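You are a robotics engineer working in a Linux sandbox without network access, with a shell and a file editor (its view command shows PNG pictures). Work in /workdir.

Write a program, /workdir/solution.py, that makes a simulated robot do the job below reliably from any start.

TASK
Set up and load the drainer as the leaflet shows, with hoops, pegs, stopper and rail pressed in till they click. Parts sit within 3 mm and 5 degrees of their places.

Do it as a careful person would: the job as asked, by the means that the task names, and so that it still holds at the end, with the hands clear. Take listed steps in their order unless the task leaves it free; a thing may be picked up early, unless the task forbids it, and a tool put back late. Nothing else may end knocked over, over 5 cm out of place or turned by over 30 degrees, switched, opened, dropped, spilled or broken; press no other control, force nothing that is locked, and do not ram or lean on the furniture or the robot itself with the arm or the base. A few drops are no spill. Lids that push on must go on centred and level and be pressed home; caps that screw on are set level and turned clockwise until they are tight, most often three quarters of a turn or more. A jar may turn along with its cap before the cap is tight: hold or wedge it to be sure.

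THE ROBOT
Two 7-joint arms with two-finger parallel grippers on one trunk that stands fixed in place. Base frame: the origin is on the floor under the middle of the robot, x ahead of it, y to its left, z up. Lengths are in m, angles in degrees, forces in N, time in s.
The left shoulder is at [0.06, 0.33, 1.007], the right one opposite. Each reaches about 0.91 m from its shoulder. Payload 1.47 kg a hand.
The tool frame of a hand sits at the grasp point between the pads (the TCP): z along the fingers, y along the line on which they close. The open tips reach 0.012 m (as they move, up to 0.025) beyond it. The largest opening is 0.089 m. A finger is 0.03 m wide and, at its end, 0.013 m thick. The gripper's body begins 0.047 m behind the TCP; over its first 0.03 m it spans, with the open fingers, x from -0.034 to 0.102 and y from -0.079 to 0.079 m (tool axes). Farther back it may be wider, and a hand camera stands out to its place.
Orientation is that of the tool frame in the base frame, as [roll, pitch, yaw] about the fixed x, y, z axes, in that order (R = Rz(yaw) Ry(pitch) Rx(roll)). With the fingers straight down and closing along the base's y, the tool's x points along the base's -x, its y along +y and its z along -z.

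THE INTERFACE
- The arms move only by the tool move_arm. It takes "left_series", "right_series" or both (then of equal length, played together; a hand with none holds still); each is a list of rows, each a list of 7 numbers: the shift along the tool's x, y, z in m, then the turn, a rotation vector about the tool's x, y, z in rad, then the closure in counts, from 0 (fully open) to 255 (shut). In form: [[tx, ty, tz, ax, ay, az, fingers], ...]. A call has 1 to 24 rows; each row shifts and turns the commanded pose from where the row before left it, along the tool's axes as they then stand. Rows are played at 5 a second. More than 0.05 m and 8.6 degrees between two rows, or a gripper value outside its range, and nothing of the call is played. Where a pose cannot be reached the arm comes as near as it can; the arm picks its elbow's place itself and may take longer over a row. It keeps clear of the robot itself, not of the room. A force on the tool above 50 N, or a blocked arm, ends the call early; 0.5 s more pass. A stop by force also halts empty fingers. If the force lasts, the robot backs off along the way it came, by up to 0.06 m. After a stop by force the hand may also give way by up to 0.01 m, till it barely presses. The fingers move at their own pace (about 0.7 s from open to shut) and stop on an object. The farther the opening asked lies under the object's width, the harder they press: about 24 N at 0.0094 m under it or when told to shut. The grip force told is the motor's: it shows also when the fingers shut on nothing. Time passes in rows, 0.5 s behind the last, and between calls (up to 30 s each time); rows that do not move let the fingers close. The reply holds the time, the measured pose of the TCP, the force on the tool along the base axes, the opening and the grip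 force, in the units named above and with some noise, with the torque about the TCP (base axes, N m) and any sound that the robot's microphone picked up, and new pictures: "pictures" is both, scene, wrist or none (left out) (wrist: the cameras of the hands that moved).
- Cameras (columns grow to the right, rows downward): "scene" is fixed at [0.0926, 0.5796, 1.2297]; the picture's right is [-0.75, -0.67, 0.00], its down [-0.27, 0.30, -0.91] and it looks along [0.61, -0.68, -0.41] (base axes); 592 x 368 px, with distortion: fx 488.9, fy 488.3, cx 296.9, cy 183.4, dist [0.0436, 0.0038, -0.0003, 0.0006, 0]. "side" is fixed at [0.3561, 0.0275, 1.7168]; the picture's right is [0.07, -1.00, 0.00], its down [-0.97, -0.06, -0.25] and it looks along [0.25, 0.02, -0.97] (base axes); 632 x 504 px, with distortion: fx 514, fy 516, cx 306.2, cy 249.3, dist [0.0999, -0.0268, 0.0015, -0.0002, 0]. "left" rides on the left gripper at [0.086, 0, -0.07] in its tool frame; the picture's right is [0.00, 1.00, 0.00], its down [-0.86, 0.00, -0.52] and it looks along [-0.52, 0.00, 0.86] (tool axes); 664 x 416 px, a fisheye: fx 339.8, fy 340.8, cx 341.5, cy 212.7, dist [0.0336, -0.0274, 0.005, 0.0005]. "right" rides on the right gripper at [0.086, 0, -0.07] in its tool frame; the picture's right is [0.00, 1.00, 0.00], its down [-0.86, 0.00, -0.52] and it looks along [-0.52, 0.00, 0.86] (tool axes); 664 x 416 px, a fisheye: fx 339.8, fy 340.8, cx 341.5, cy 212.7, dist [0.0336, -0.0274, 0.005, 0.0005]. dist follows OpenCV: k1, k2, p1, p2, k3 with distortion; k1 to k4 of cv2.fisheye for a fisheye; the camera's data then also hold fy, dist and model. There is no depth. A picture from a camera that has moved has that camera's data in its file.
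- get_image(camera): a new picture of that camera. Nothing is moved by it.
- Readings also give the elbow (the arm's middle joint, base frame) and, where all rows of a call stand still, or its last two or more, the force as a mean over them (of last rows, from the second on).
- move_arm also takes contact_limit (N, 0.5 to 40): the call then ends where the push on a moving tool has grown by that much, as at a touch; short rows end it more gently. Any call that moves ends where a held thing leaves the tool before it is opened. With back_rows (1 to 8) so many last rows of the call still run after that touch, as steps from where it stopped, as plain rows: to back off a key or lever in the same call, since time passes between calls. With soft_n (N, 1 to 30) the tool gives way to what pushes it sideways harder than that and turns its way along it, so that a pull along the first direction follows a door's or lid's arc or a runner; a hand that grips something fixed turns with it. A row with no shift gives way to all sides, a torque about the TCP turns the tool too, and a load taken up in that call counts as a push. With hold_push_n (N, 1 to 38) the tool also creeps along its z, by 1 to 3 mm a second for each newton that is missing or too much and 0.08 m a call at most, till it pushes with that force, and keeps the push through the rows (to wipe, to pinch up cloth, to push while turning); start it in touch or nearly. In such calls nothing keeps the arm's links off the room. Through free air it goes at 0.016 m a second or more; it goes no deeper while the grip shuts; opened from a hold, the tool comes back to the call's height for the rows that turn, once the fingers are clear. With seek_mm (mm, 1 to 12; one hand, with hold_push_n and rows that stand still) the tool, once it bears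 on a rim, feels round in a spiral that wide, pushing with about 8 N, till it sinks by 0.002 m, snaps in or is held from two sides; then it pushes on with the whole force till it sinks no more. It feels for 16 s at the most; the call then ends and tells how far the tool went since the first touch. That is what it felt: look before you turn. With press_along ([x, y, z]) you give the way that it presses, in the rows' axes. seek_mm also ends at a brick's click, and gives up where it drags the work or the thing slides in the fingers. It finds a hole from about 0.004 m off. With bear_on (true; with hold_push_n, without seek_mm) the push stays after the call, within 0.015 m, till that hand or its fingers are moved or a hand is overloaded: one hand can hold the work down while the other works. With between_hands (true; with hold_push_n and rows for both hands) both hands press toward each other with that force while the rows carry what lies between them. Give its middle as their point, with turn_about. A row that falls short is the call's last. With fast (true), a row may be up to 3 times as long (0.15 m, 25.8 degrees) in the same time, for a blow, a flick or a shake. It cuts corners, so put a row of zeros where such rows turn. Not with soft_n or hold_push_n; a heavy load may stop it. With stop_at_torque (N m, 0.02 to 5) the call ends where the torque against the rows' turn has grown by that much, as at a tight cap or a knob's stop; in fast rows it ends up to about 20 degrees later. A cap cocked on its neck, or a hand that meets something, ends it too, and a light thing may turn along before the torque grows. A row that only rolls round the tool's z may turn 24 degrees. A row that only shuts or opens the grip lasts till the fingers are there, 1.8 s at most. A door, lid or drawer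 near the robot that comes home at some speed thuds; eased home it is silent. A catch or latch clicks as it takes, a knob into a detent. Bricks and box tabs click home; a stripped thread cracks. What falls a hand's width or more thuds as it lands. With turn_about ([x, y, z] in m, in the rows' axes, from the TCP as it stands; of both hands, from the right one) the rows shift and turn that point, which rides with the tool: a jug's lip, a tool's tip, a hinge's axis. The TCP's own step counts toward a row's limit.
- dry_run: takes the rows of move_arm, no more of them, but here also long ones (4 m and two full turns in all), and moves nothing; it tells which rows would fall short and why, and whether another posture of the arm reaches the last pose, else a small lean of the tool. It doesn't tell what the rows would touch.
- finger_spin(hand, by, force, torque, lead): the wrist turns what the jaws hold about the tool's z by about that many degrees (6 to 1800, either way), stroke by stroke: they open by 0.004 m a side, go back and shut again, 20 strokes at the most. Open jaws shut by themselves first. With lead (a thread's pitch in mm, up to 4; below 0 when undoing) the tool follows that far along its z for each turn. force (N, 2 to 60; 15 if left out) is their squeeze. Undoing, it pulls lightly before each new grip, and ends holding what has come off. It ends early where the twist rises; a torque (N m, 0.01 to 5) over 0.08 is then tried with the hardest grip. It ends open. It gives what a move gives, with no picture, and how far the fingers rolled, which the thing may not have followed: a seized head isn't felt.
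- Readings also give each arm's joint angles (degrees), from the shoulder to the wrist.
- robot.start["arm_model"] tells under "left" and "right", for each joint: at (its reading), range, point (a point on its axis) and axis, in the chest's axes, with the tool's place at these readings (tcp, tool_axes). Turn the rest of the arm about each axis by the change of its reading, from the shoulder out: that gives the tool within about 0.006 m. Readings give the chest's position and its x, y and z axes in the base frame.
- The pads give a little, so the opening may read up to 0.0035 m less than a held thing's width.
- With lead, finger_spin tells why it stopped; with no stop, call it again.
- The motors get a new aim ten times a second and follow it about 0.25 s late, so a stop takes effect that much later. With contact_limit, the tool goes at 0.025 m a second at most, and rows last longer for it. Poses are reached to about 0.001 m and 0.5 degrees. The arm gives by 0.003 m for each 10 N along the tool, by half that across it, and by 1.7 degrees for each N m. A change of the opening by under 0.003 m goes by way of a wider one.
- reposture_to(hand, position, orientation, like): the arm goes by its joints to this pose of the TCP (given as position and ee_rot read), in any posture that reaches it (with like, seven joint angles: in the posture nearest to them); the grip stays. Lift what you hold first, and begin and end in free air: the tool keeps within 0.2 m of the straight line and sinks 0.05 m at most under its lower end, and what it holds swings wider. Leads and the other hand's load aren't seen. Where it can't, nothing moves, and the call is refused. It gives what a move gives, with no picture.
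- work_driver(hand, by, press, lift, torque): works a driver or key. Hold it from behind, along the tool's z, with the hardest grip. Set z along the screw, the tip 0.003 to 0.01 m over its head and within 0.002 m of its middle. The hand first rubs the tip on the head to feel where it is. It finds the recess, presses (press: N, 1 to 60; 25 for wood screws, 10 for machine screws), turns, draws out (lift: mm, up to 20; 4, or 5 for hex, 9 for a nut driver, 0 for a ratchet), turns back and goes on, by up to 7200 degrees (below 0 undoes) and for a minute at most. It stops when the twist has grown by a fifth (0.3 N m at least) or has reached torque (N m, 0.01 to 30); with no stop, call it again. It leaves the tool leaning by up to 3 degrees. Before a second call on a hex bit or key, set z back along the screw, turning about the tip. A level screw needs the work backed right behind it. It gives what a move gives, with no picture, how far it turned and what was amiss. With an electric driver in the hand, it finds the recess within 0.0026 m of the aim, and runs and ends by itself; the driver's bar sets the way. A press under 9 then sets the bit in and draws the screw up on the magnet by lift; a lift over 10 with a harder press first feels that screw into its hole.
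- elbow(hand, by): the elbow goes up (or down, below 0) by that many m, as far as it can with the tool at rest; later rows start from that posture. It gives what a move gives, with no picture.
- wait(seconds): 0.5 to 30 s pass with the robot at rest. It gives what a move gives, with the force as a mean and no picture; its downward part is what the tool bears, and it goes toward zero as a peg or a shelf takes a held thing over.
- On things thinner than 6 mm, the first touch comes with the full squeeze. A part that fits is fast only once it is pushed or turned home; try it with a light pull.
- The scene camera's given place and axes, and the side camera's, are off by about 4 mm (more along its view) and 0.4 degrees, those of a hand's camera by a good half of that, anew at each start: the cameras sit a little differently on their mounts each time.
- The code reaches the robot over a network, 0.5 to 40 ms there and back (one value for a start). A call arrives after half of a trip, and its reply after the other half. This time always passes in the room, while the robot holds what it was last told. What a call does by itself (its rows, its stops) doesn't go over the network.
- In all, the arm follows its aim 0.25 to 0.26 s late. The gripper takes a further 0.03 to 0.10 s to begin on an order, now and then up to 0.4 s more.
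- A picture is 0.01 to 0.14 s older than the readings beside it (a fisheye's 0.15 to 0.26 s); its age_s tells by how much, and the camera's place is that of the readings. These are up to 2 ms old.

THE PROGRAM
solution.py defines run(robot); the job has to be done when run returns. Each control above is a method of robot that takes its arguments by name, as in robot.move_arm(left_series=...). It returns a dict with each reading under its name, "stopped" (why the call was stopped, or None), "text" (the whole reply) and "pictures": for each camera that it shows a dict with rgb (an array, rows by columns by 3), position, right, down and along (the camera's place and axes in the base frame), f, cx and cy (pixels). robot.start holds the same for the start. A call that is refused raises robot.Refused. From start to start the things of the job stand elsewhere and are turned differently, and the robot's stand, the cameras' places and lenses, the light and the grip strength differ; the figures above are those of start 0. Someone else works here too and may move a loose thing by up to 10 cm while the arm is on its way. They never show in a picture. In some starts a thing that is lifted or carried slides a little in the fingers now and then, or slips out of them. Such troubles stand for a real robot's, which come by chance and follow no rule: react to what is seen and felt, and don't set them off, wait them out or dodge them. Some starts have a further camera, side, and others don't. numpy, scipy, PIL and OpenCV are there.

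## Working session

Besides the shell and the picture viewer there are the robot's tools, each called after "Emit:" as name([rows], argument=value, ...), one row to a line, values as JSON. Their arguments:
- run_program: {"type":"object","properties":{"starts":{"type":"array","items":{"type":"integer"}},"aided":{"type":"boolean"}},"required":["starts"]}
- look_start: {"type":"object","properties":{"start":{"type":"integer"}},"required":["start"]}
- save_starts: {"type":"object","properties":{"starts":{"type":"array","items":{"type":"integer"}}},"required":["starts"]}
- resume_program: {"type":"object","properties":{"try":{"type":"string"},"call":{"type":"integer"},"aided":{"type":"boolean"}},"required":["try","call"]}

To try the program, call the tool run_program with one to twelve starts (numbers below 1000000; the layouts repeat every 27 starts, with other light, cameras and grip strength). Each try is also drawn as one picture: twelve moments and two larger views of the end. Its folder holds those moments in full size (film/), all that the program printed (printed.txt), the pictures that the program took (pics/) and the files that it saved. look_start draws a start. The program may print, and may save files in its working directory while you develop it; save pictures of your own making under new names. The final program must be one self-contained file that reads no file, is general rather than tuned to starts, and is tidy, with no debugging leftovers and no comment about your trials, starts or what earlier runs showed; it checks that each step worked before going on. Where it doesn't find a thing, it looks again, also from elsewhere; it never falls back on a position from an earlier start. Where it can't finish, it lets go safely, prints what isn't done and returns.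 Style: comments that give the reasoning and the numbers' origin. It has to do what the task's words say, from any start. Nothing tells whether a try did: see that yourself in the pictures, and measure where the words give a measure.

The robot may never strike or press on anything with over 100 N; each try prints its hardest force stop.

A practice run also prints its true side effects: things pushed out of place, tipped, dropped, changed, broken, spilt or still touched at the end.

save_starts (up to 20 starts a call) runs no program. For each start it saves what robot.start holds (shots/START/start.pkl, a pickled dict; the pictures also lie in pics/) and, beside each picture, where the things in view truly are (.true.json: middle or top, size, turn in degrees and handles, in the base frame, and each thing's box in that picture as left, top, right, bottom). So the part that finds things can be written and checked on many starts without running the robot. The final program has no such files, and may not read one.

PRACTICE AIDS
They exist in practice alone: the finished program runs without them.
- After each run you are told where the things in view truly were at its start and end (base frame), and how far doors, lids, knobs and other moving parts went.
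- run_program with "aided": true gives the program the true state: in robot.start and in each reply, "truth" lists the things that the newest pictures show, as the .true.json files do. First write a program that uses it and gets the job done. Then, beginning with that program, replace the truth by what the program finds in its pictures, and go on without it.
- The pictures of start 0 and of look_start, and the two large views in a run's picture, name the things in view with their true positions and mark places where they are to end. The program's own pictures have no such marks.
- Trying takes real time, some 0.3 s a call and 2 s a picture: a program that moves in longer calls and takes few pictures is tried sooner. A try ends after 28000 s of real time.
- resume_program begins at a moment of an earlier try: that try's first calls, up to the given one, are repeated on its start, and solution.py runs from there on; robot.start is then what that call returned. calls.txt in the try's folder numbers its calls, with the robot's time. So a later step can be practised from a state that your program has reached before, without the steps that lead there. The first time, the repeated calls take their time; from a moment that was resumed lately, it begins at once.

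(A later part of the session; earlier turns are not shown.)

```bash
cd /workdir && sed -n 272,486p src/6_job.py
```

```text
    return ([socket(HOOPS, slot, 12) for slot in HOOP_SLOTS]
            + [socket(PEGS, spot, 12) for spot in PEG_SOCKETS]
            + [socket(STOPPERS, DRAIN, 8), socket(RAILS, RAIL_SLOT, 12)]
            # The hook has 1.5 mm of play either way, and half a newton sideways on the top bar unclicks the
            # rail. So the cup comes down well off the bars and moves over last, with its 13 mm lip just above.
            # Let go, it swings about its hook till it rests on the lower bar.
            + [Step(CUPS, RAILS, at(-21.5 * MM, 0, 27 * MM), [(-12, 0, 36), *descent(29, 18, -2.5), (0, 0, 16)],
                    ((0.6, 2, 0.4), (0.2, 0.6, 0.4)), sag=at(z=0.085) @ about(EY, -1.5) @ at(z=-0.085)),
               # The divider's foot meets the hook 84 mm, the cup's mouth 81 mm and its ribs 76 mm above its seat.
               # It keeps toward the hook, for a touch on the other side adds to the pull of the cup's weight.
               Step(DIVIDERS, CUPS, at(-5.5 * MM, 0, 4 * MM), [(0, 0, 100), *descent(98, 86, 0.3)],
                    ((1, 0.6, 0.7), (0.6, 1, 1)), EY, drop=66)]
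            # A saucer stands on the two ledges and leans back on a hoop. Upright, it passes the hoops with 2 mm
            # to spare, and a graze unclicks them. Tipped forward, it has the next hoop's top in its hollow
            # and 4 mm to spare. So the one farther from the pegs goes first.
            + [Step(SAUCERS, TRAY, at((x - 7.3) * MM, 0, 81.4 * MM) @ about(EY, 90), descent(82, 70) + descent(60, 12),
                    ((1, 0.4, 0.3), (0.3, 1.5, 1.5)), sag=tipped(0.5, -2.3), slant=tipped(-3.5, 12)) for x in (-95, -65)]
            + [Step(GLASSES, TRAY, on_floor(spot), [(0, 0, 75), *descent(65, 18)], ((1.5, 1.5, 0.3), 0.3))
               for spot in PEG_SOCKETS])


class Job(Finder):
    """Carries out the leaflet."""

    def __init__(self, robot):
        super().__init__(robot)
        self.steps = leaflet()

    def holder_of(self, step):
        holders = self.all_of(step.holder) or [self.seek(step.holder)]
        if not holders[0]:
            raise Trouble(f"the {step.holder.name} is nowhere to be seen")
        return holders[0]

    def goal_of(self, step):
        """The pose that the part is aimed at, and the holder's axes."""
        place = self.holder_of(step).pose
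        return place @ step.place, place[:3, :3]

    def ends_of(self, step):
        """The poses in which the part may be let go, and the offset from them at which it is measured."""
        goal, axes = self.goal_of(step)
        return shifted(goal @ step.slant, step.drop * EZ) @ step.kind.twins, axes @ step.entry[0] - step.drop * EZ

    def fetch(self, thing, grip):
        """Look at the thing once more from close by, then grip it."""
        arm, planned = grip.arm, thing.pose
        arm.jaws(grip.width + grip.spare, on_the_way=True)
        self.travel(arm, hover_over(thing.pose @ inverse(grip.hold)), grip.posture)
        arm.jaws(grip.width + grip.spare)
        views = self.look(arm)
        if not self.still_there(thing, views):
            self.find_again(thing)
            raise Trouble(f"the {thing.kind.name} was not where it had been")
        self.audit(views, thing)
        tool = thing.pose @ inverse(grip.hold)
        if thing.misfit(planned)[0] > 4 * MM or thing.misfit(planned)[1] > 6:
            raise Trouble(f"the {thing.kind.name} has shifted")
        touched = (arm.feel(tool @ at(z=-BACK_OFF)) or arm.feel(tool @ at(z=-4 * MM))
                   or arm.steady(tool, np.eye(3) / (0.8 * MM, 0.8 * MM, 1.2 * MM)))
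        if grip.depth < SHALLOW and not touched:    # the tips feel for the board
            arm.feel(tool @ at(z=2 * MM))
        hindered = touched and apart(arm.pose, tool)[0] > 2.5 * MM
        if hindered:
            self.blocked.append(tool)
        else:
            arm.jaws(0)
        # The pads give, so the opening may read up to 3.5 mm under the part's width.
        if hindered or not max(grip.width - 4 * MM, 1.2 * MM) < arm.width < grip.width + 3 * MM:
            arm.jaws(grip.width + grip.spare)
            self.leave(arm)
            if thing not in self.holders:
                self.find_again(thing)
            raise Trouble(f"the hand {'met something on its way to' if hindered else 'did not close well on'} the {thing.kind.name}")
        self.holders.pop(thing, None)
        arm.take(thing, shifted(grip.hold, (inverse(arm.pose) @ tool)[:3, 3] * (1, 0, 1)))   # the pads centre it along y
        # Holders are up to 8 mm deep and fit closely, so the thing is eased out.
        arm.move(line(arm.aim, shifted(arm.aim, 12 * MM * EZ), 4.1 * MM))
        self.loosen(thing, 20)

    def leave(self, arm):
        back = arm.pose @ at(z=-BACK_OFF)
        arm.move(np.concatenate([line(arm.pose, back, 9 * MM), line(back, shifted(back, RISE * EZ), 0.025)]))

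    def watch(self, arm, line_of_sight, weight):
        """Bring the other arm to where its camera sees what this one holds, if it can along the given line."""
        thing = arm.load
        points = thing.shape.points[::len(thing.shape.points) // 60]
        points = apply(thing.pose, points[points[:, 2] < 0.045] if thing.kind is DIVIDERS else points)
        self.face([self.other(arm)], points, thing, lambda rays: weight * (1 - np.abs(rays @ line_of_sight)))

    def show(self, arm, closely=False):
        """Pictures of what an arm holds, by both cameras.

        A slide or a turn between the pads shows best from along the line on which they close.
        The twist of a thin plate shows only from a little to either side of its edge.
        """
        if not closely:
            self.watch(arm, arm.pose[:3, 1], 4)
            return self.look(*self.arms)
        views = []
        for turn, arms in ((-20, [self.other(arm)]), (20, self.arms)):
            self.watch(arm, (arm.load.pose @ about(EZ, turn))[:3, 0], 20)
            views += self.look(*arms)
        return views

    def find_in_hand(self, arm, views):
        """Find out how the held thing sits; tells whether it could be made out.

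        It can slide and turn between the pads, but they centre and square it
        better than a camera can see. A saucer's wall and the divider's head have some play.
        """
        thing, axes = arm.load, arm.pose[:3, :3]
        pads = arm.pose @ at(z=0.015)
        lever, (play, twist) = thing.middle - pads[:3, 3], {SAUCERS: (0.7, 0.7), DIVIDERS: (0.3, 1.2)}.get(thing.kind, (0.01, 0.01))
        near, far = (doubt((shift, play, shift), (twist * turn, turn, twist * turn), axes, lever)
                     for shift, turn in ((0.8, 1.0), (3, 4)))
        downhill = axes[2, 1] * axes[:, 1] - EZ
        slid = [shifted(pads @ about(EY, turn) @ inverse(pads) @ thing.pose, drop * MM * downhill)
                for drop, turn in ((0, 0), (7, 0), (0, 9), (0, -9), (-7, 0), (14, 0), (4, 20), (4, -20))]
        seen = (self.confirm(thing, views, [(thing.pose, near, 8)] + [(place, far, 18) for place in slid])
                or self.confirm(thing, views, [(thing.pose, doubt(3, 4, axes, lever), 18)]))
        if seen:
            fit({thing: near}, views, self.things, 6)
        arm.hold = inverse(arm.pose) @ thing.pose
        return seen or length(traces([thing], views, self.things)) < 25     # the pads hide too much to tell

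    def find_base(self, views, sure=False):
        """Keep track of the base, which a press may shove a little.

        The survey places it to 0.2 mm, 250 readings only to 0.6 mm and 0.25 degrees. So a small
        change is taken over in part, and a large one only after two more pictures.
        """
        base = self.holder_of(self.steps[0])
        known, there = base.pose, self.still_there(base, views)
        readings, (distance, angle) = length(traces([base], views, self.things)), apart(known, base.pose)
        if there and distance < 1.5 * MM and angle < 0.6:
            self.put(base, between(known, base.pose, readings / (readings + 500)))
        elif not sure:
            self.put(base, known)
            self.find_base(views + self.look_round(base.middle, 2), sure=True)
        elif not there or match(traces([base], views, self.things)) < 0.65:     # a slot's pitch off, it gets 0.55
            self.find_again(base)
            raise Trouble("the base is not where it had been")

    def locate(self, step, views):
        """Refit a part that has been put in; tells whether it sits within the task's 3 mm and 5 degrees."""
        thing, (goal, axes) = step.part, self.goal_of(step)
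        there = thing.twin_of(goal)
        # Its seat leaves it little play, and that steadies the fit.
        seen = (self.confirm(thing, views, [(there @ step.sag, doubt(*step.play, axes), 8)])
                or self.confirm(thing, views, [(thing.pose, doubt(3, 3), 16), (there, doubt(6, 6), 24)]))
        distance, angle = thing.misfit(goal)
        # Nothing centres a glass, so it must keep the limit by the error of this measurement too.
        good = seen and distance < (2.2 if step.kind is GLASSES else 3) * MM and angle < (2.5 if step.clicks else 5)
        if good and step.clicks:        # then it sits exactly on its seat
            self.put(thing, goal)
        return good

    def check(self, step, views):
        """Make sure that a part sits in its place; a doubt is settled by two more pictures."""
        thing = step.part
        if self.locate(step, views):
            return
        views = views + self.look_round(thing.middle, 2)
        if self.locate(step, views):
            return
        there = self.still_there(thing, views)
        if step.clicks:
            self.loosen(thing, 4)
        if not (there and step.kind is RAILS):
            step.part = None
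        if not there:
            self.find_again(thing)
        raise Trouble(f"the {thing.kind.name} does not sit in its place")

    def review(self):
        """Look at the drainer from three sides and check the rail and the load, for one part may nudge another."""
        views = self.look_round(self.holder_of(self.steps[0]).middle)
        self.find_base(views)
        for step in self.steps:
            if step.part and (step.kind is RAILS or not step.clicks):
                self.check(step, views)

    def check_holders(self, step, views):
        """Make sure of the base, and of the parts that are to carry this one."""
        if step.holder is TRAY:
            return self.find_base(views)
        below = next(other for other in self.steps if other.kind is step.holder)
        self.check_holders(below, views)
        self.check(below, views)

    def height_left(self, arm, step):
        return arm.load.pose[2, 3] - self.goal_of(step)[0][2, 3]

    def aim(self, arm, step, aside):
        """Bring the held thing to the end of its entry, aside of it the way it fits tightest; tells whether it is there."""
        goal, axes = self.goal_of(step)
        final = shifted(arm.load.twin_of(goal @ step.slant) @ inverse(arm.hold), aside * axes @ step.tight)
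        stations = shifted(final, step.entry[1:] @ axes.T)
        nose = apply(arm.hold, np.array([0, 0, 72 * MM * (step.kind is CUPS)]))    # its foot, or the lip of the cup's hook
        return not arm.home_in(stations, nose)

    def land(self, arm, step):
        """Let the held thing down till it bears; tells whether it got in."""
        # Short rows where it enters and where it lands, for the arm stops 0.25 s late.
        top = step.entry[-1, 2] / MM
        heights = top - np.r_[np.arange(1, 13, 0.9), np.arange(15, 120, 3.5)]
        heights = np.r_[heights[heights > 5], np.arange(3.6, -6.1, -1.2)]
        arm.play(shifted(arm.aim, (heights[:, None] - top) * MM * EZ), contact_limit=2.5 if step.clicks else 2)
        if step.clicks and self.height_left(arm, step) > SEATED:
            # It stands on the socket's rim. A harder push than this would turn it between the pads.
            arm.command(np.zeros((5, 6)), hold_push_n=4, seek_mm=3, press_along=(-arm.pose[2, :3]).tolist())
        return self.height_left(arm, step) < SEATED
```

```bash
cd /workdir && cat src/5_moves.py
```

```text
# ---------------------------------------------------------------- planning and moving

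DOWN = about(EX, 180)       # fingers down, camera on the far side
BACK_OFF, RISE = 0.025, 0.045   # the hand leaves a grip along its fingers, then upward
SPARE_TO_TAKE, SPARE_TO_LEAVE = (12 * MM, 7 * MM), 7 * MM    # opening beyond the part's width
HEADROOM = 0.06             # a hand that holds something keeps that much higher
# How far the finger tips reach past the gripped point, and what a shallow grip costs.
DEPTHS = [(12 * MM, 0), (9 * MM, 0.1), (6 * MM, 0.3), (4 * MM, 0.6), (3 * MM, 0.9), (2 * MM, 1.4), (1 * MM, 2)]


def hover_over(tool):
    return shifted(tool @ at(z=-BACK_OFF), RISE * EZ)


def aimed(eyes, target, headings):
    """Camera poses at the eyes that look at the target; the picture's top points to the heading."""
    along = unit(np.asarray(target) - eyes)
    right = unit(np.cross(along, spin(np.radians(headings)[..., None] * EZ)[..., 0]))
    return pose(np.stack(np.broadcast_arrays(right, np.cross(along, right), along), -1), eyes)


def unlike(views, target):
    """A dislike of the directions from which a target has been seen: one view tells little of depth."""
    seen = unit(np.array([view.camera[:3, 3] for view in views]).reshape(-1, 3) - target)
    return lambda rays: 3 * np.sum((rays @ seen.T) ** 4, 1)


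def effort(a, b):
    """What it costs to go from one posture to another; a quarter turn of one joint costs 0.4."""
    return 0.16 * np.sum((a - b) ** 2, -1)


Grip = collections.namedtuple("Grip", "arm hold width spare depth cost posture")   # hold: the thing in the tool frame


class Mover:
    """Moves the two arms among the things that are known."""

    def __init__(self, robot):
        self.robot, self.board = robot, None
        self.arms = [Arm(robot, side, self.listen) for side in ("left", "right")]
        self.things, self.room = [], []
        self.holders = {}                       # thing -> what it has been put into
        self.tales = {frozenset(): 0}           # the parts that may be the clicked ones -> how unlikely that is
        self.setbacks, self.dice = 0, np.random.default_rng(0)      # failures of the step in hand
        self.blocked = []                       # grips on the way to which the hand met something

    @property
    def fast(self):
        """The parts that are clicked in every likely tale."""
        return frozenset.intersection(*(tale for tale, odds in self.tales.items() if odds < 1.5))

    @property
    def shaken(self):
        """The parts that stand in their sockets, but may not be clicked."""
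        return {part for part in self.holders if part.kind in CLICKING} - self.fast

    def retell(self, tales):
        """Go on with these (tale, odds), counted from the likeliest; the far-fetched ones are dropped."""
        tales = sorted(tales, key=lambda pair: -pair[1])
        if tales:
            self.tales = {tale: odds - tales[-1][1] for tale, odds in tales if odds < tales[-1][1] + 12}

    def listen(self, reply):
        """A snap is a part going home, a pop one coming loose. Which part, only later sounds may settle."""
        heard = " ".join(text for text in reply["text"].splitlines() if text.startswith("heard"))
        for sound in re.findall("snap|pop", heard):
            held = [arm.load for arm in self.arms]
            self.retell((tale ^ {part}, odds + remote + 3 * (sound == "snap" and part not in held))
                        for part, remote in self.suspects().items() for tale, odds in self.tales.items()
                        if (part in tale) == (sound == "pop"))

    def loosen(self, part, sureness):
        """Take note that a part seems to be unclicked; its pop may have gone unheard."""
        self.retell([(tale, odds + sureness * (part in tale)) for tale, odds in self.tales.items()]
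                    + [(tale - {part}, odds + 2.5) for tale, odds in self.tales.items()])

    def suspects(self):
        """For each part that clicks, how unlikely it is that a hand has just pushed it, itself or through loose things."""
        parts = [thing for thing in self.things if thing.kind in CLICKING]
        fixed = [self.board, *(part for part in parts if part in self.holders)]
        loose = [thing for thing in self.things if thing.kind is not TRAY and thing not in fixed]
        pushers = [(arm.shape, arm.trail) for arm in self.arms]
        for pusher in pushers:
            for thing in [t for t in loose if gaps(*pusher, [t], 6 * MM).min() < 6 * MM]:
                loose.remove(thing)
                pushers.append((thing.shape, thing.pose[None]))
        distances = {part: min(gaps(*pusher, [part], 0.2).min() for pusher in pushers) for part in parts}
        return {part: 0 if distance < 6 * MM else 3 + distance / 0.02 for part, distance in distances.items()}

    def other(self, arm):
        return self.arms[arm is self.arms[0]]

    def leeway(self, arm, joints):
        """How near the other arm this one may come on a way from the posture: if it is too near, hardly nearer."""
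        return min(arm.distance_to(self.other(arm), joints) - 0.01, 0)

    def dither(self, costs):
        """Blur the costs of a choice, so that what has failed twice is not chosen again and again."""
        return costs + 0.5 * max(self.setbacks - 1, 0) * self.dice.random(costs.shape)

    def obstacles(self, but=None):
        return [thing for thing in self.things + self.room if thing is not but]

    def route(self, arm, start, joints, goal, posture, hand, load=None, hold=None, slants=(0, 0)):
        """The lowest way up, across and down that is clear: its poses and postures, or None.

        On the way across the tool turns as it would if every joint went evenly
        to its new angle. That takes the way round that the joints' ranges allow.
        High up the arm reaches less far, so it may have to climb, after 7 cm, or come down at a slant.
        """
        step, turn, margin = (0.03, 6, 0.014) if load else (0.04, 7.5, 0.022)
        turns = arm.forward(np.linspace(joints, posture, 21))[0]
        count = int(max(apart(start, goal)[0] / step, 20 * apart(turns[:-1], turns[1:])[1].max() / turn)) + 2
        direct = pose(arm.forward(np.linspace(joints, posture, count))[0][:, :3, :3],
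                      np.linspace(start[:3, 3], goal[:3, 3], count))
        direct[0], direct[-1] = start, goal
        obstacles = self.obstacles(load)
        for lift in (0, 0.02, 0.04, 0.06, 0.08, 0.10, 0.125, 0.15, 0.18, 0.22, 0.26):
            across = direct.copy()
            across[:, 2, 3] = np.maximum(direct[:, 2, 3], direct[:, 2, 3].min() + lift)
            knee = shifted(start, min((across[0] - start)[2, 3], 0.07 if slants[0] else 1) * EZ)
            across[:, 0, 3] -= np.linspace(*slants * (across[[0, -1]] - [knee, goal])[:, 2, 3], count)
            climb, descent = line(knee, across[0], step, turn)[:-1], line(across[-1], goal, step, turn)
            exposed = np.concatenate([climb, across, descent] if slants[1] else [climb, across])
            if gaps(hand, exposed, obstacles, margin).min() < margin:
                continue
            if load and gaps(load.shape, exposed @ hold, obstacles, margin).min() < margin:
                continue
            # The repeated poses at both corners keep the lagging arm from cutting them.
            path = np.concatenate([line(start, knee, step, turn), climb, across, across[-1:], descent])
            track = arm.track(path, joints)
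            if len(track) < len(path):
                late = len(path) - len(track) < len(descent) + count / 2
                more = (slants[0], 0.7) if late else (0.7, slants[1])
                return self.route(arm, start, joints, goal, posture, hand, load, hold, more) if lift and more != slants else None
            if self.other(arm).load and arm.distance_to(self.other(arm), track) < self.leeway(arm, joints):
                continue
            forearm = arm.balls(track)[:, :len(arm.FOREARM)].reshape(-1, 3)
            if all(t.shape.nearest(apply(inverse(t.pose), forearm), 0.08) >= 0.08 for t in obstacles):
                return path, track
        return None

    def make_way(self, arm, track):
        """Send the other arm away if this one would come within 3 cm of it."""
        if arm.distance_to(self.other(arm), track) < 0.03 and not self.other(arm).load:
            self.park(self.other(arm))

    def follow_route(self, arm, path, track):
        self.make_way(arm, track)
        arm.move(path)

    def rest_pose(self, arm):
        """Before its own shoulder, well above the table and out of the other arm's way."""
        return at(0.42, np.sign(arm.pivots[0, 1]) * 0.42, 1.05) @ about(EY, -15) @ DOWN

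    def way_for(self, arm, start, joints, goal, posture):
        """A route for the hand as it is now, with whatever it holds."""
        return self.route(arm, start, joints, goal, posture, arm.shape, arm.load, arm.hold)

    def park(self, arm):
        rest = self.rest_pose(arm)
        postures, strains = arm.postures(rest)
        way = self.way_for(arm, arm.pose, arm.joints, rest, postures[np.argmin(strains)])
        if way and arm.distance_to(self.other(arm), way[1]) > 0:
            arm.move(way[0])
        else:
            self.withdraw(arm)
            arm.reposture(rest, postures[np.argmin(strains)])

    def withdraw(self, arm):
        """Up and back toward the arm's place of rest, as far as it gets without turning the tool."""
        back, ways = pose(arm.aim[:3, :3], self.rest_pose(arm)[:3, 3]), []
        partner, obstacles = self.other(arm), self.obstacles(arm.load)
        bodies = [(arm.shape, np.eye(4))] + ([(arm.load.shape, arm.hold)] if arm.load else [])
        leeway = self.leeway(arm, arm.joints)
        for height in np.array([1.0, 0.97, 0.94, 0.91, 0.88, 0]) + HEADROOM * bool(arm.load):
            raised = shifted(arm.aim, max(height - arm.aim[2, 3], 0) * EZ)
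            if not ways or all(gaps(shape, line(raised, back) @ hold, obstacles, 0.02).min() >= 0.02
                               for shape, hold in bodies):
                path = np.concatenate([line(arm.aim, raised), [raised], line(raised, back)])
                track = itertools.takewhile(lambda joints: arm.distance_to(partner, joints) > leeway,
                                            arm.track(path, arm.joints))
                ways.append([arm.aim, *path[:len(list(track))]])
        way = min(ways, key=lambda way: round(apart(way[-1], back)[0], 2))
        if apart(arm.aim, way[-1])[0] > 0.02:
            arm.play(np.array(way[1:]))

    def gates(self, arm, goal, posture):
        """Where a hand can set out from to reach a pose in about the given posture: (pose, joints).

        Rows cannot set the elbow. If it is wrong where the arm stands, the arm
        must first move by its joints, which it may do only well above the table.
        """
        way = self.way_for(arm, arm.pose, arm.joints, goal, posture)
        if way and np.degrees(np.abs(way[1][-1] - posture)).max() < 25:
            yield arm.pose, arm.joints
        shoulder, partner = arm.pivots[0], self.other(arm)
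        outward = shoulder + 0.48 * unit((goal[:3, 3] - shoulder) * (1, 1, 0))
        for x, y, _ in (outward, self.rest_pose(arm)[:3, 3], goal[:3, 3]):
            gate, joints = pose(goal[:3, :3], (x, y, max(goal[2, 3], 1.05 + HEADROOM * bool(arm.load)))), posture
            for station in line(goal, gate):
                joints = arm.solve(station, joints, 4)[0]
            if (np.isfinite(arm.strain(joints)) and not (partner.load and arm.distance_to(partner, joints) < 0.06)
                    and self.way_for(arm, gate, joints, goal, posture)):
                yield gate, joints

    def get_to(self, arm, goal, posture):
        """Bring a hand to a pose, in about the given posture; tells whether there was a way."""
        for gate, joints in self.gates(arm, goal, posture):
            if gate is not arm.pose:
                self.withdraw(arm)
                self.make_way(arm, np.linspace(arm.joints, joints, 20))
                if not arm.reposture(gate, joints):
                    continue
            way = self.way_for(arm, arm.pose, arm.joints, goal, posture)
            if way:
                self.follow_route(arm, *way)
                return True
        return False

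    def travel(self, arm, goal, posture):
        if not (self.get_to(arm, goal, posture) and arm.is_at(goal)):
            raise Trouble(f"the {arm.side} arm does not get where it is sent")

    def clearance(self, tool, width, spare, thing):
        """How near the hand comes to other things at a grip: open on the way there, shut above it."""
        rises = np.array([0, 0.02, 0.045, 0.08])[:, None] * EZ
        way_in = np.concatenate([[tool @ at(z=-BACK_OFF / 2)], shifted(tool @ at(z=-BACK_OFF), rises)])
        obstacles, least = self.obstacles(thing), 8 * MM
        for opening, places in ((width + spare, tool[None]), (width, shifted(tool, rises)), (width + spare, way_in)):
            if least > 0:
                least = gaps(hand_shape(round(opening / MM)), places, obstacles, least).min()
        return least

    def plan(self, thing, goals, lift, extra=0.0):
        """The best grip with which one arm can carry a thing to one of the goals, or None.

        lift is the offset from a goal at which the carrying ends; extra is a
        cost for each goal. Reach is worked out for all grips at once, the slower
        collision checks only for those that may still beat the best so far.
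        """
        kind, options = thing.kind, []
        nominal = kind.frames @ at(z=-0.015)
        for arm in self.arms:
            first, before = arm.postures(thing.pose @ nominal)
            last, after = arm.postures(goals[:, None] @ nominal)
            costs = before[:, :, None] + after[:, :, None] + effort(first[:, :, None], last[:, :, None])
            costs = costs.reshape(*costs.shape[:2], -1)
            least = self.dither(costs.min(-1)) + kind.costs + np.reshape(extra, (-1, 1))
            for k, g in np.argwhere(np.isfinite(least)):
                i, j = divmod(np.argmin(costs[k, g]), len(arm.SEEDS))
                options.append((least[k, g], arm, goals[k], g, first[g, i], last[k, g, j]))
        known = {}

        def squeeze(tool, width, spare):
            """What it costs to bring the hand that close to things; under 1 mm is too close."""
            key = (tool.round(4) + 0.0).tobytes(), width, spare
            if key not in known:
                tried = any(apart(tool, other)[0] < 0.01 and abs(tool[:3, 1] @ other[:3, 1]) > 0.93 for other in self.blocked)
                gap = 0 if tried else self.clearance(tool, width, spare, thing)
                known[key] = 1.5 * (1 - gap / (8 * MM)) ** 2 if gap > 1 * MM else np.inf
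            return known[key]

        best, failures = None, 0
        for cost, arm, goal, g, first, last in sorted(options, key=lambda option: option[0]):
            bound, choice, width = best.cost - 0.05 if best else np.inf, None, kind.widths[g]
            if cost >= bound or failures > 25:
                break
            for aside, (depth, shallow), (narrow, spare) in itertools.product(kind.asides, DEPTHS, enumerate(SPARE_TO_TAKE)):
                hold = at(x=aside, z=tip_reach(width) - depth) @ inverse(kind.frames[g])
                total = cost + shallow + 0.4 * narrow + 0.6 * bool(aside)
                if total < bound:
                    total += squeeze(thing.pose @ inverse(hold), width, spare)
                if total < bound:
                    total += squeeze(goal @ inverse(hold), width, SPARE_TO_LEAVE)
                if total < bound and all(hand_shape(round((width + s) / MM)).nearest(apply(hold, kind.shape.points), MM)
                                         >= MM for s in (spare, SPARE_TO_LEAVE)):
                    bound, choice = total, Grip(arm, hold, width, spare, depth, total, None)
            if choice:
                tool = thing.pose @ inverse(choice.hold)
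                first = arm.solve(tool, first, 6)[0]
                approach = arm.follow(line(tool, hover_over(tool)), first)
                if approach is not None and self.carriage(arm, tool, first, thing, choice.hold, width, goal, last, lift):
                    best = choice._replace(posture=approach[-1])
                else:
                    failures += 1
        return best

    def carriage(self, arm, tool, joints, thing, hold, width, goal, posture, lift):
        """The route of a held thing to its place above the goal, if the arm can also finish from there."""
        final = goal @ inverse(hold)
        above = shifted(final, lift)
        way = self.route(arm, tool, joints, above, arm.solve(above, posture, 8)[0],
                         hand_shape(round(width / MM)), thing, hold)
        if way and arm.follow(np.concatenate([line(above, final), line(final, hover_over(final))]), way[1][-1]) is not None:
            return way
        return None

    def carry(self, arm, goals, lift):
        """Carry what the arm holds to above the easiest of the goals, by rows alone if it can; gives that goal."""
        finals = goals @ inverse(arm.hold)
        postures, strains = arm.postures(finals)
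        costs = strains + effort(postures, arm.joints)
        least, choice = np.inf, None
        for k, seed in zip(*np.unravel_index(np.argsort(costs, None), costs.shape)):
            if costs[k, seed] >= least:
                break
            gap = self.clearance(finals[k], arm.width, SPARE_TO_LEAVE, arm.load)
            total = costs[k, seed] + 1.5 * (1 - gap / (8 * MM)) ** 2
            if gap > -2 * MM and total < least:     # the last of the way is felt, so a graze does no harm
                way = self.carriage(arm, arm.pose, arm.joints, arm.load, arm.hold, arm.width, goals[k], postures[k, seed], lift)
                if total + 3 * (not way) < least:
                    least, choice = total + 3 * (not way), (k, seed, way)
        if not choice:
            raise Trouble(f"there is no way to carry the {arm.load.kind.name}")
        k, seed, way = choice
        above = shifted(finals[k], lift)
        if way:
            self.follow_route(arm, *way)
        if not arm.is_at(above):
            self.travel(arm, above, arm.solve(above, postures[k, seed], 8)[0])
        return goals[k]

    def hands(self):
        return [(arm.shape, arm.pose) for arm in self.arms]

    def vantage(self, arm, points, but, dislike):
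        """The best pose from which an arm's camera sees the points: (cost, tool, posture).

        dislike gives a cost for each direction in which the camera may stand.
        """
        target = points.mean(0)
        ways = [(about(EZ, heading) @ about(EY, slope))[:3, 2]
                for heading in range(0, 360, 15) for slope in (20, 40, 55, 70, 80)]
        eyes = target + np.concatenate([np.array(ways) * distance for distance in (0.24, 0.30, 0.38)])
        tools = aimed(eyes[:, None], target, np.arange(0, 360, 45)).reshape(-1, 4, 4) @ inverse(arm.mount)
        tools = tools[tools[:, 2, 2] < -0.3]
        postures, strains = arm.postures(tools)
        costs = 0.5 * strains + effort(postures, arm.joints) + 0.4      # 0.4: for moving at all
        postures = np.vstack([arm.joints, postures[np.arange(len(tools)), costs.argmin(1)]])
        tools, costs = np.concatenate([[arm.pose], tools]), self.dither(np.r_[0, costs.min(1)])
        rays = (tools @ arm.mount)[:, :3, 3] - target
        costs += (np.linalg.norm(rays, axis=1) / 0.27) ** 2 + dislike(unit(rays))
        partner = self.other(arm)
        blockers = [(t.shape, t.pose) for t in self.things if t is not but]
        alike = [(t.shape, t.pose) for t in self.things if but and t is not but and t.kind.colour == but.kind.colour]
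        best, failures = (np.inf, None, None), 0
        for i in np.argsort(costs):
            if costs[i] >= best[0] or failures > 40:
                break
            if partner.load and arm.distance_to(partner, postures[i]) < 0.025:
                continue
            if gaps(arm.shape, tools[i:i + 1], self.obstacles(), 0.03)[0] < 0.03:
                continue
            sight = Sight(arm, tools[i], [(arm.shape, tools[i]), (partner.shape, partner.pose)])
            # Edges are faint before a background of their own colour.
            behind = 2.5 * points - 1.5 * sight.camera[:3, 3]
            total = costs[i] + 7 * (1 - np.mean(sight.shows(points, blockers) * (0.6 + 0.4 * sight.shows(behind, alike))))
            if total < best[0]:
                if i == 0 or any(self.gates(arm, tools[i], postures[i])):
                    best = (total, tools[i], postures[i])
                else:
                    failures += 1
        return best

    def face(self, arms, points, but, dislike):
        """Bring the best placed of the arms to its vantage; gives that arm, or None."""
        for _ in range(2):      # the robot may leave the elbow elsewhere than it was asked to
            (cost, tool, posture), arm = min(((self.vantage(arm, points, but, dislike), arm) for arm in arms),
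                                             key=lambda choice: choice[0][0])
            if np.isfinite(cost) and (apart(arm.pose, tool)[0] < MM or self.get_to(arm, tool, posture)):
                return arm
        return None

    def look(self, *arms):
        """A picture from each of the arms. A still row first: a picture is up to 0.26 s old."""
        reply = self.robot.move_arm(pictures="wrist", **{a.side + "_series": [[0] * 6 + [a.closure]] for a in arms})
        for arm in self.arms:
            arm.read(reply)
        self.listen(reply)
        return [View(reply["pictures"][arm.side]["rgb"], arm, self.hands()) for arm in arms]
```

```bash
cd /workdir && cat src/4_arm.py; cat mk.py; cat ed.py
```

```text
# ---------------------------------------------------------------- the arms

class Trouble(Exception):
    """A step went wrong in a way that a new look and a new try may mend."""


class Arm:
    """One arm: its readings, its kinematics and its moves."""

    # Elbow up, with the wrist bent down, to either side, or up.
    SEEDS = np.radians([(0, 15, 0, 100, q5, q6, 0) for q5, q6 in ((0, 50), (-80, 50), (80, 50), (0, -45))])
    # The arm as balls: from the elbow to the wrist, then wrist, body, camera and fingers. The robot
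    # swerves where a hand's middle comes within 0.165 m of the other forearm's axis; the radii allow for that.
    FOREARM = np.linspace(0, 1, 5)[:, None]
    HAND = np.array([(0, 0, -0.17), (0, 0.04, -0.08), (0, -0.04, -0.08), (0.08, 0, -0.085),
                     (0, 0.03, -0.01), (0, -0.03, -0.01)])
    RADII = np.array([0.11, 0.1, 0.1, 0.1, 0.1, 0.07, 0.06, 0.06, 0.04, 0.045, 0.045])

    def __init__(self, robot, side, listen):
        start, model = robot.start, robot.start["arm_model"][side]
        chest = pose(np.transpose(start["chest axes"]), start["chest position"])
        self.robot, self.side, self.listen = robot, side, listen
        self.pivots, self.axes = apply(chest, np.array(model["point"])), unit(model["axis"]) @ chest[:3, :3].T
        self.zero, self.limits = np.radians(model["at"]), np.radians(model["range"])
        self.tool = chest @ pose(spin(spin_of(np.transpose(model["tool_axes"]))), model["tcp"])
        self.load = self.hold = None        # the thing in the hand, and its pose in the tool frame
        self.closure = self.troubles = 0     # troubles: how often a step has failed with this load
        self.pose = None
        self.read(start)
        self.aim = self.pose                # the commanded pose, which the rows shift and turn
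        self.lens = start["pictures"][side]
        camera = np.column_stack([self.lens[axis] for axis in ("right", "down", "along")])
        self.mount = inverse(self.pose) @ pose(spin(spin_of(camera)), self.lens["position"])

    def read(self, reply):
        def reading(name):
            return np.array(reply[f"{self.side}_{name}"], float)

        now = pose(Rotation.from_euler("xyz", reading("ee_rot"), degrees=True).as_matrix(), reading("position"))
        self.trail, self.pose = np.array([now if self.pose is None else self.pose, now]), now
        self.joints, self.width = np.radians(reading("joint angles")), float(reading("gripper_width"))
        if self.load:
            self.load.pose = self.pose @ self.hold

    @property
    def shape(self):
        return hand_shape(round(self.width / MM))

    def forward(self, joints):
        """For a stack of postures: the tool's pose and each joint's pivot and axis."""
        turns = spin((joints - self.zero)[..., None] * self.axes)
        links = pose(turns, self.pivots - np.einsum("...ij,...j->...i", turns, self.pivots))
        for i in range(1, 7):
            links[..., i, :, :] = links[..., i - 1, :, :] @ links[..., i, :, :]
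        pivots, axes = (np.einsum("...ij,...j->...i", links[..., :3, :3], v) for v in (self.pivots, self.axes))
        return links[..., 6, :, :] @ self.tool, pivots + links[..., :3, 3], axes

    def solve(self, goals, joints, rounds, ease=0.0):
        """Damped least squares, as the robot follows rows; ease draws the elbow upright.

        Gives the joints and whether they reach the goals. 0.3 m weighs turns against shifts.
        """
        for _ in range(rounds):
            tools, pivots, axes = self.forward(joints)
            miss = np.concatenate([(goals - tools)[..., :3, 3], 0.3 * spin_of(goals @ inverse(tools))], -1)
            slopes = np.concatenate([np.cross(axes, tools[..., None, :3, 3] - pivots), 0.3 * axes], -1)
            drift = -ease * joints * (0, 0, 1, 0, 0.15, 0, 0)
            wanted = miss - np.einsum("...i,...ij->...j", drift, slopes)
            gram = np.swapaxes(slopes, -1, -2) @ slopes + 1e-4 * np.eye(6)
            change = drift + (slopes @ np.linalg.solve(gram, wanted[..., None]))[..., 0]
            joints = joints + change / np.maximum(1, np.abs(change).max(-1, keepdims=True) / 0.5)
        return joints, np.linalg.norm(miss, axis=-1) < 2 * MM

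    def strain(self, joints):
        """What a posture costs: joints near their ends, the elbow swung out or nearly straight."""
        spare = np.degrees(np.minimum(joints - self.limits[:, 0], self.limits[:, 1] - joints))
        degrees = np.degrees(joints)
        cost = (2 * np.sum(np.maximum(1 - spare / 45, 0) ** 2, -1) + (degrees[..., 2] / 70) ** 2
                + (degrees[..., 4] / 150) ** 2 + np.maximum((70 - degrees[..., 3]) / 25, 0) ** 2)
        # The arm is at full stretch with the elbow at 28 degrees. Plans are made with
        # an empty hand and keep a reserve, which may be used up once the load is taken.
        reserve = 0 if self.load else 4
        return np.where((spare.min(-1) > 3 + reserve) & (degrees[..., 3] > 34 + reserve), cost, np.inf)

    def postures(self, goals):
        """For each goal a posture from each seed, and its strain (infinite if out of reach)."""
        flat = goals.reshape(-1, 4, 4)
        joints = np.zeros((len(flat), len(self.SEEDS), 7))
        strain = np.full(joints.shape[:2], np.inf)
        # The wrist is 0.25 m behind the TCP and gets no farther than 0.74 m from the shoulder.
        within = np.linalg.norm(flat[:, :3, 3] - 0.25 * flat[:, :3, 2] - self.pivots[0], axis=1) < 0.74
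        chosen = np.flatnonzero(within & (flat[:, 2, 2] < 0.1))
        if len(chosen):
            _, first, copies = np.unique(flat[chosen].reshape(-1, 16).round(2), axis=0,
                                         return_index=True, return_inverse=True)
            found, reached = self.solve(flat[chosen[first], None], np.tile(self.SEEDS, (len(first), 1, 1)), 22, 0.3)
            found = (found + np.pi) % (2 * np.pi) - np.pi
            joints[chosen] = found[copies.ravel()]
            strain[chosen] = np.where(reached, self.strain(found), np.inf)[copies.ravel()]
        return joints.reshape(goals.shape[:-2] + joints.shape[1:]), strain.reshape(goals.shape[:-2] + (-1,))

    def track(self, path, joints):
        """The postures that the arm will take along a path, as far as it can keep to it."""
        track = []
        for goal in path:
            joints, reached = self.solve(goal, joints, 4)
            # The robot slows down for a joint that has far to go; 25 to 30 degrees in a row is a wrist flip.
            flips = track and np.degrees(np.abs(joints - track[-1])).max() > (30 if self.load else 25)
            if not reached or flips or np.isinf(self.strain(joints)):
                break
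            track.append(joints)
        return np.array(track)

    def follow(self, path, joints):
        """The postures along a path, or None if the arm cannot keep to all of it."""
        track = self.track(path, joints)
        return track if len(track) == len(path) else None

    def balls(self, joints):
        tools, pivots, _ = self.forward(np.atleast_2d(joints))
        forearm = pivots[:, None, 3] + self.FOREARM * (pivots[:, None, 4] - pivots[:, None, 3])
        return np.concatenate([forearm, apply(tools, self.HAND)], 1)

    def distance_to(self, other, joints):
        """How near this arm comes, in any of the postures, to the other arm and what they hold."""
        mine, theirs = self.balls(joints), other.balls(other.joints)[0]
        least = (np.linalg.norm(mine[:, :, None] - theirs, axis=-1) - self.RADII[:, None] - self.RADII).min()
        if self.load:
            middles = apply(self.forward(np.atleast_2d(joints))[0] @ self.hold, self.load.shape.middle)
            least = min(least, (np.linalg.norm(middles - theirs, axis=-1) - self.RADII).min() - self.load.shape.radius)
        if other.load:
            least = min(least, (np.linalg.norm(mine - other.load.middle, axis=-1) - self.RADII).min()
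                        - other.load.shape.radius)
        return least

    def command(self, rows, **options):
        """Play rows of six numbers; tells whether the arm was stopped."""
        reply = self.robot.move_arm(**{self.side + "_series": [[*row, self.closure] for row in rows.tolist()]}, **options)
        aim = functools.reduce(np.matmul, pose(spin(rows[:, 3:]), rows[:, :3]), self.aim)
        self.heed(reply, None if reply["stopped"] or "hold_push_n" in options else aim)
        return bool(reply["stopped"])

    def heed(self, reply, aim):
        """Take in the reply to a move. If the move fell short, the robot goes on from where the tool is."""
        self.read(reply)
        self.listen(reply)
        self.aim = self.pose if aim is None or apart(aim, self.pose)[0] > 5 * MM else aim
        if self.load and self.has_lost_it():
            raise Trouble(f"the {self.load.kind.name} has left the {self.side} hand")

    def has_lost_it(self):
        return self.width < self.gripped - min(5 * MM, self.gripped / 2)

    def play(self, path, **options):
        """Move through the poses, a row for each; tells whether the arm was stopped on the way."""
        aim, rows = self.aim, []
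        goals = np.concatenate([line(a, b, 0.049, 8.5) for a, b in zip([aim, *path], path)])
        for goal in goals[:24]:
            # The robot keeps four decimals of a row. What is lost goes into the next, or it would add up.
            step = inverse(aim) @ goal
            rows.append(np.r_[step[:3, 3], spin_of(step)].round(4))
            aim = aim @ pose(spin(rows[-1][3:]), rows[-1][:3])
        return self.command(np.array(rows), **options) or len(goals) > 24 and self.play(goals[24:], **options)

    def move(self, path):
        """Follow a path through free air."""
        if self.play(path):
            raise Trouble(f"the {self.side} arm was stopped on its way")

    def is_at(self, goal):
        """Half a degree of error at the start of a long way puts its end 5 mm off; much more is a hindrance."""
        distance, angle = apart(self.pose, goal)
        return distance < 15 * MM and angle < 5

    def feel(self, goal, force=3.0):
        """Move straight to a pose, slowly; tells whether a touch ended the move."""
        return self.play(line(self.aim, goal, 5 * MM, 2), contact_limit=force)

    def steady(self, goal, gauge, point=np.zeros(3)):
        """Work the tool onto a pose; tells whether it touched something.

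        The columns of gauge are three directions, each divided by the miss that
        is allowed along it at the point (in the tool frame).
        The joints stick and slip, which scatters the tool by about 0.5 mm round
        its aim. Making up for all of a miss would add to that, so only half is.
        """
        for _ in range(8):
            if np.linalg.norm(apply(goal - self.pose, point) @ gauge) < 1 and apart(self.pose, goal)[1] < 0.5:
                break
            self.aim = between(self.aim, self.pose, 0.5)
            if self.feel(goal):
                return True
        return False

    def home_in(self, stations, point):
        """Feel through the poses, and so learn how far a point of the tool lags; tells whether it touched something.

        The lag drifts by a millimetre in 5 cm and scatters by half of that, so a running mean of it is made up for.
        """
        if apart(self.aim, self.pose)[1] > 0.5:     # more than the arm's own error: a stop under load has left it turned
            self.aim = self.pose
        for count, station in enumerate(stations, 1):
            if self.feel(station):
                return True
            self.aim = shifted(self.aim, apply(self.pose - self.aim, point) / min(count, 3))
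        return False

    def jaws(self, opening, on_the_way=False):
        """Set the opening, or let the fingers narrow to it during the next move."""
        closure = max(round(255 * (1 - opening / 0.0889)), 0)   # the counts are evenly spread over the 89 mm
        if on_the_way:
            self.closure = max(closure, self.closure)
        elif closure != self.closure:
            self.closure = closure
            self.command(np.zeros((2, 6)))

    def take(self, thing, hold):
        self.load, self.hold, self.gripped, self.troubles = thing, hold, self.width, 0
        thing.pose = self.pose @ hold
        self.taken_from = thing.middle

    def let_go(self, opening):
        self.jaws(opening)
        self.load = None

    def reposture(self, goal, joints):
        """Go to a pose by the joints; tells whether the robot found a way."""
        orientation = Rotation.from_matrix(goal[:3, :3]).as_euler("xyz", degrees=True)
        try:
            reply = self.robot.reposture_to(hand=self.side, position=goal[:3, 3].tolist(),
                                            orientation=orientation.tolist(), like=np.degrees(joints).tolist())
        except self.robot.Refused:
            return False
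        self.heed(reply, goal)
        return True
import sys,glob,os
src=''.join(open(f).read() for f in sorted(glob.glob('/workdir/src/[0-9]_*.py')))
if len(sys.argv)>1 and sys.argv[1]=='final': pass
else:
    src+=open('/workdir/dbg.py').read()
    src+='\nONLY=[%s]'%os.environ.get('ONLY','')
    import pickle
    per={tuple(pickle.load(open('/workdir/shots/%s/start.pkl'%p.split(':')[0],'rb'))['left_position']):eval('[%s]'%p.split(':')[1]) for p in os.environ.get('PER','').split()}
    src+='\nPER=%r'%per
    src+='\nLIMIT=%s'%os.environ.get('LIMIT','1500')
    src+='\nRESUME=%r\n'%((('/workdir/runs/'+sys.argv[1],int(sys.argv[2])) if len(sys.argv)>2 else None),)
    if os.environ.get('EXP'): src+=open('/workdir/'+os.environ['EXP']).read()
compile(src,'s','exec'); open('/workdir/solution.py','w').write(src)
def sub(p,old,new):
    p='/workdir/src/'+[f for f in __import__('os').listdir('/workdir/src') if f.startswith(str(p))][0] if isinstance(p,int) else p
    s=open(p).read(); assert s.count(old)==1,(s.count(old),old); open(p,'w').write(s.replace(old,new))
def span(p,start,end,new):
    p='/workdir/src/'+[f for f in __import__('os').listdir('/workdir/src') if f.startswith(str(p))][0] if isinstance(p,int) else p
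    s=open(p).read(); assert s.count(start)==1,(s.count(start),start); i=s.index(start); k=s.index(end,i+1) if end else len(s); open(p,'w').write(s[:i]+new+s[k:])
```

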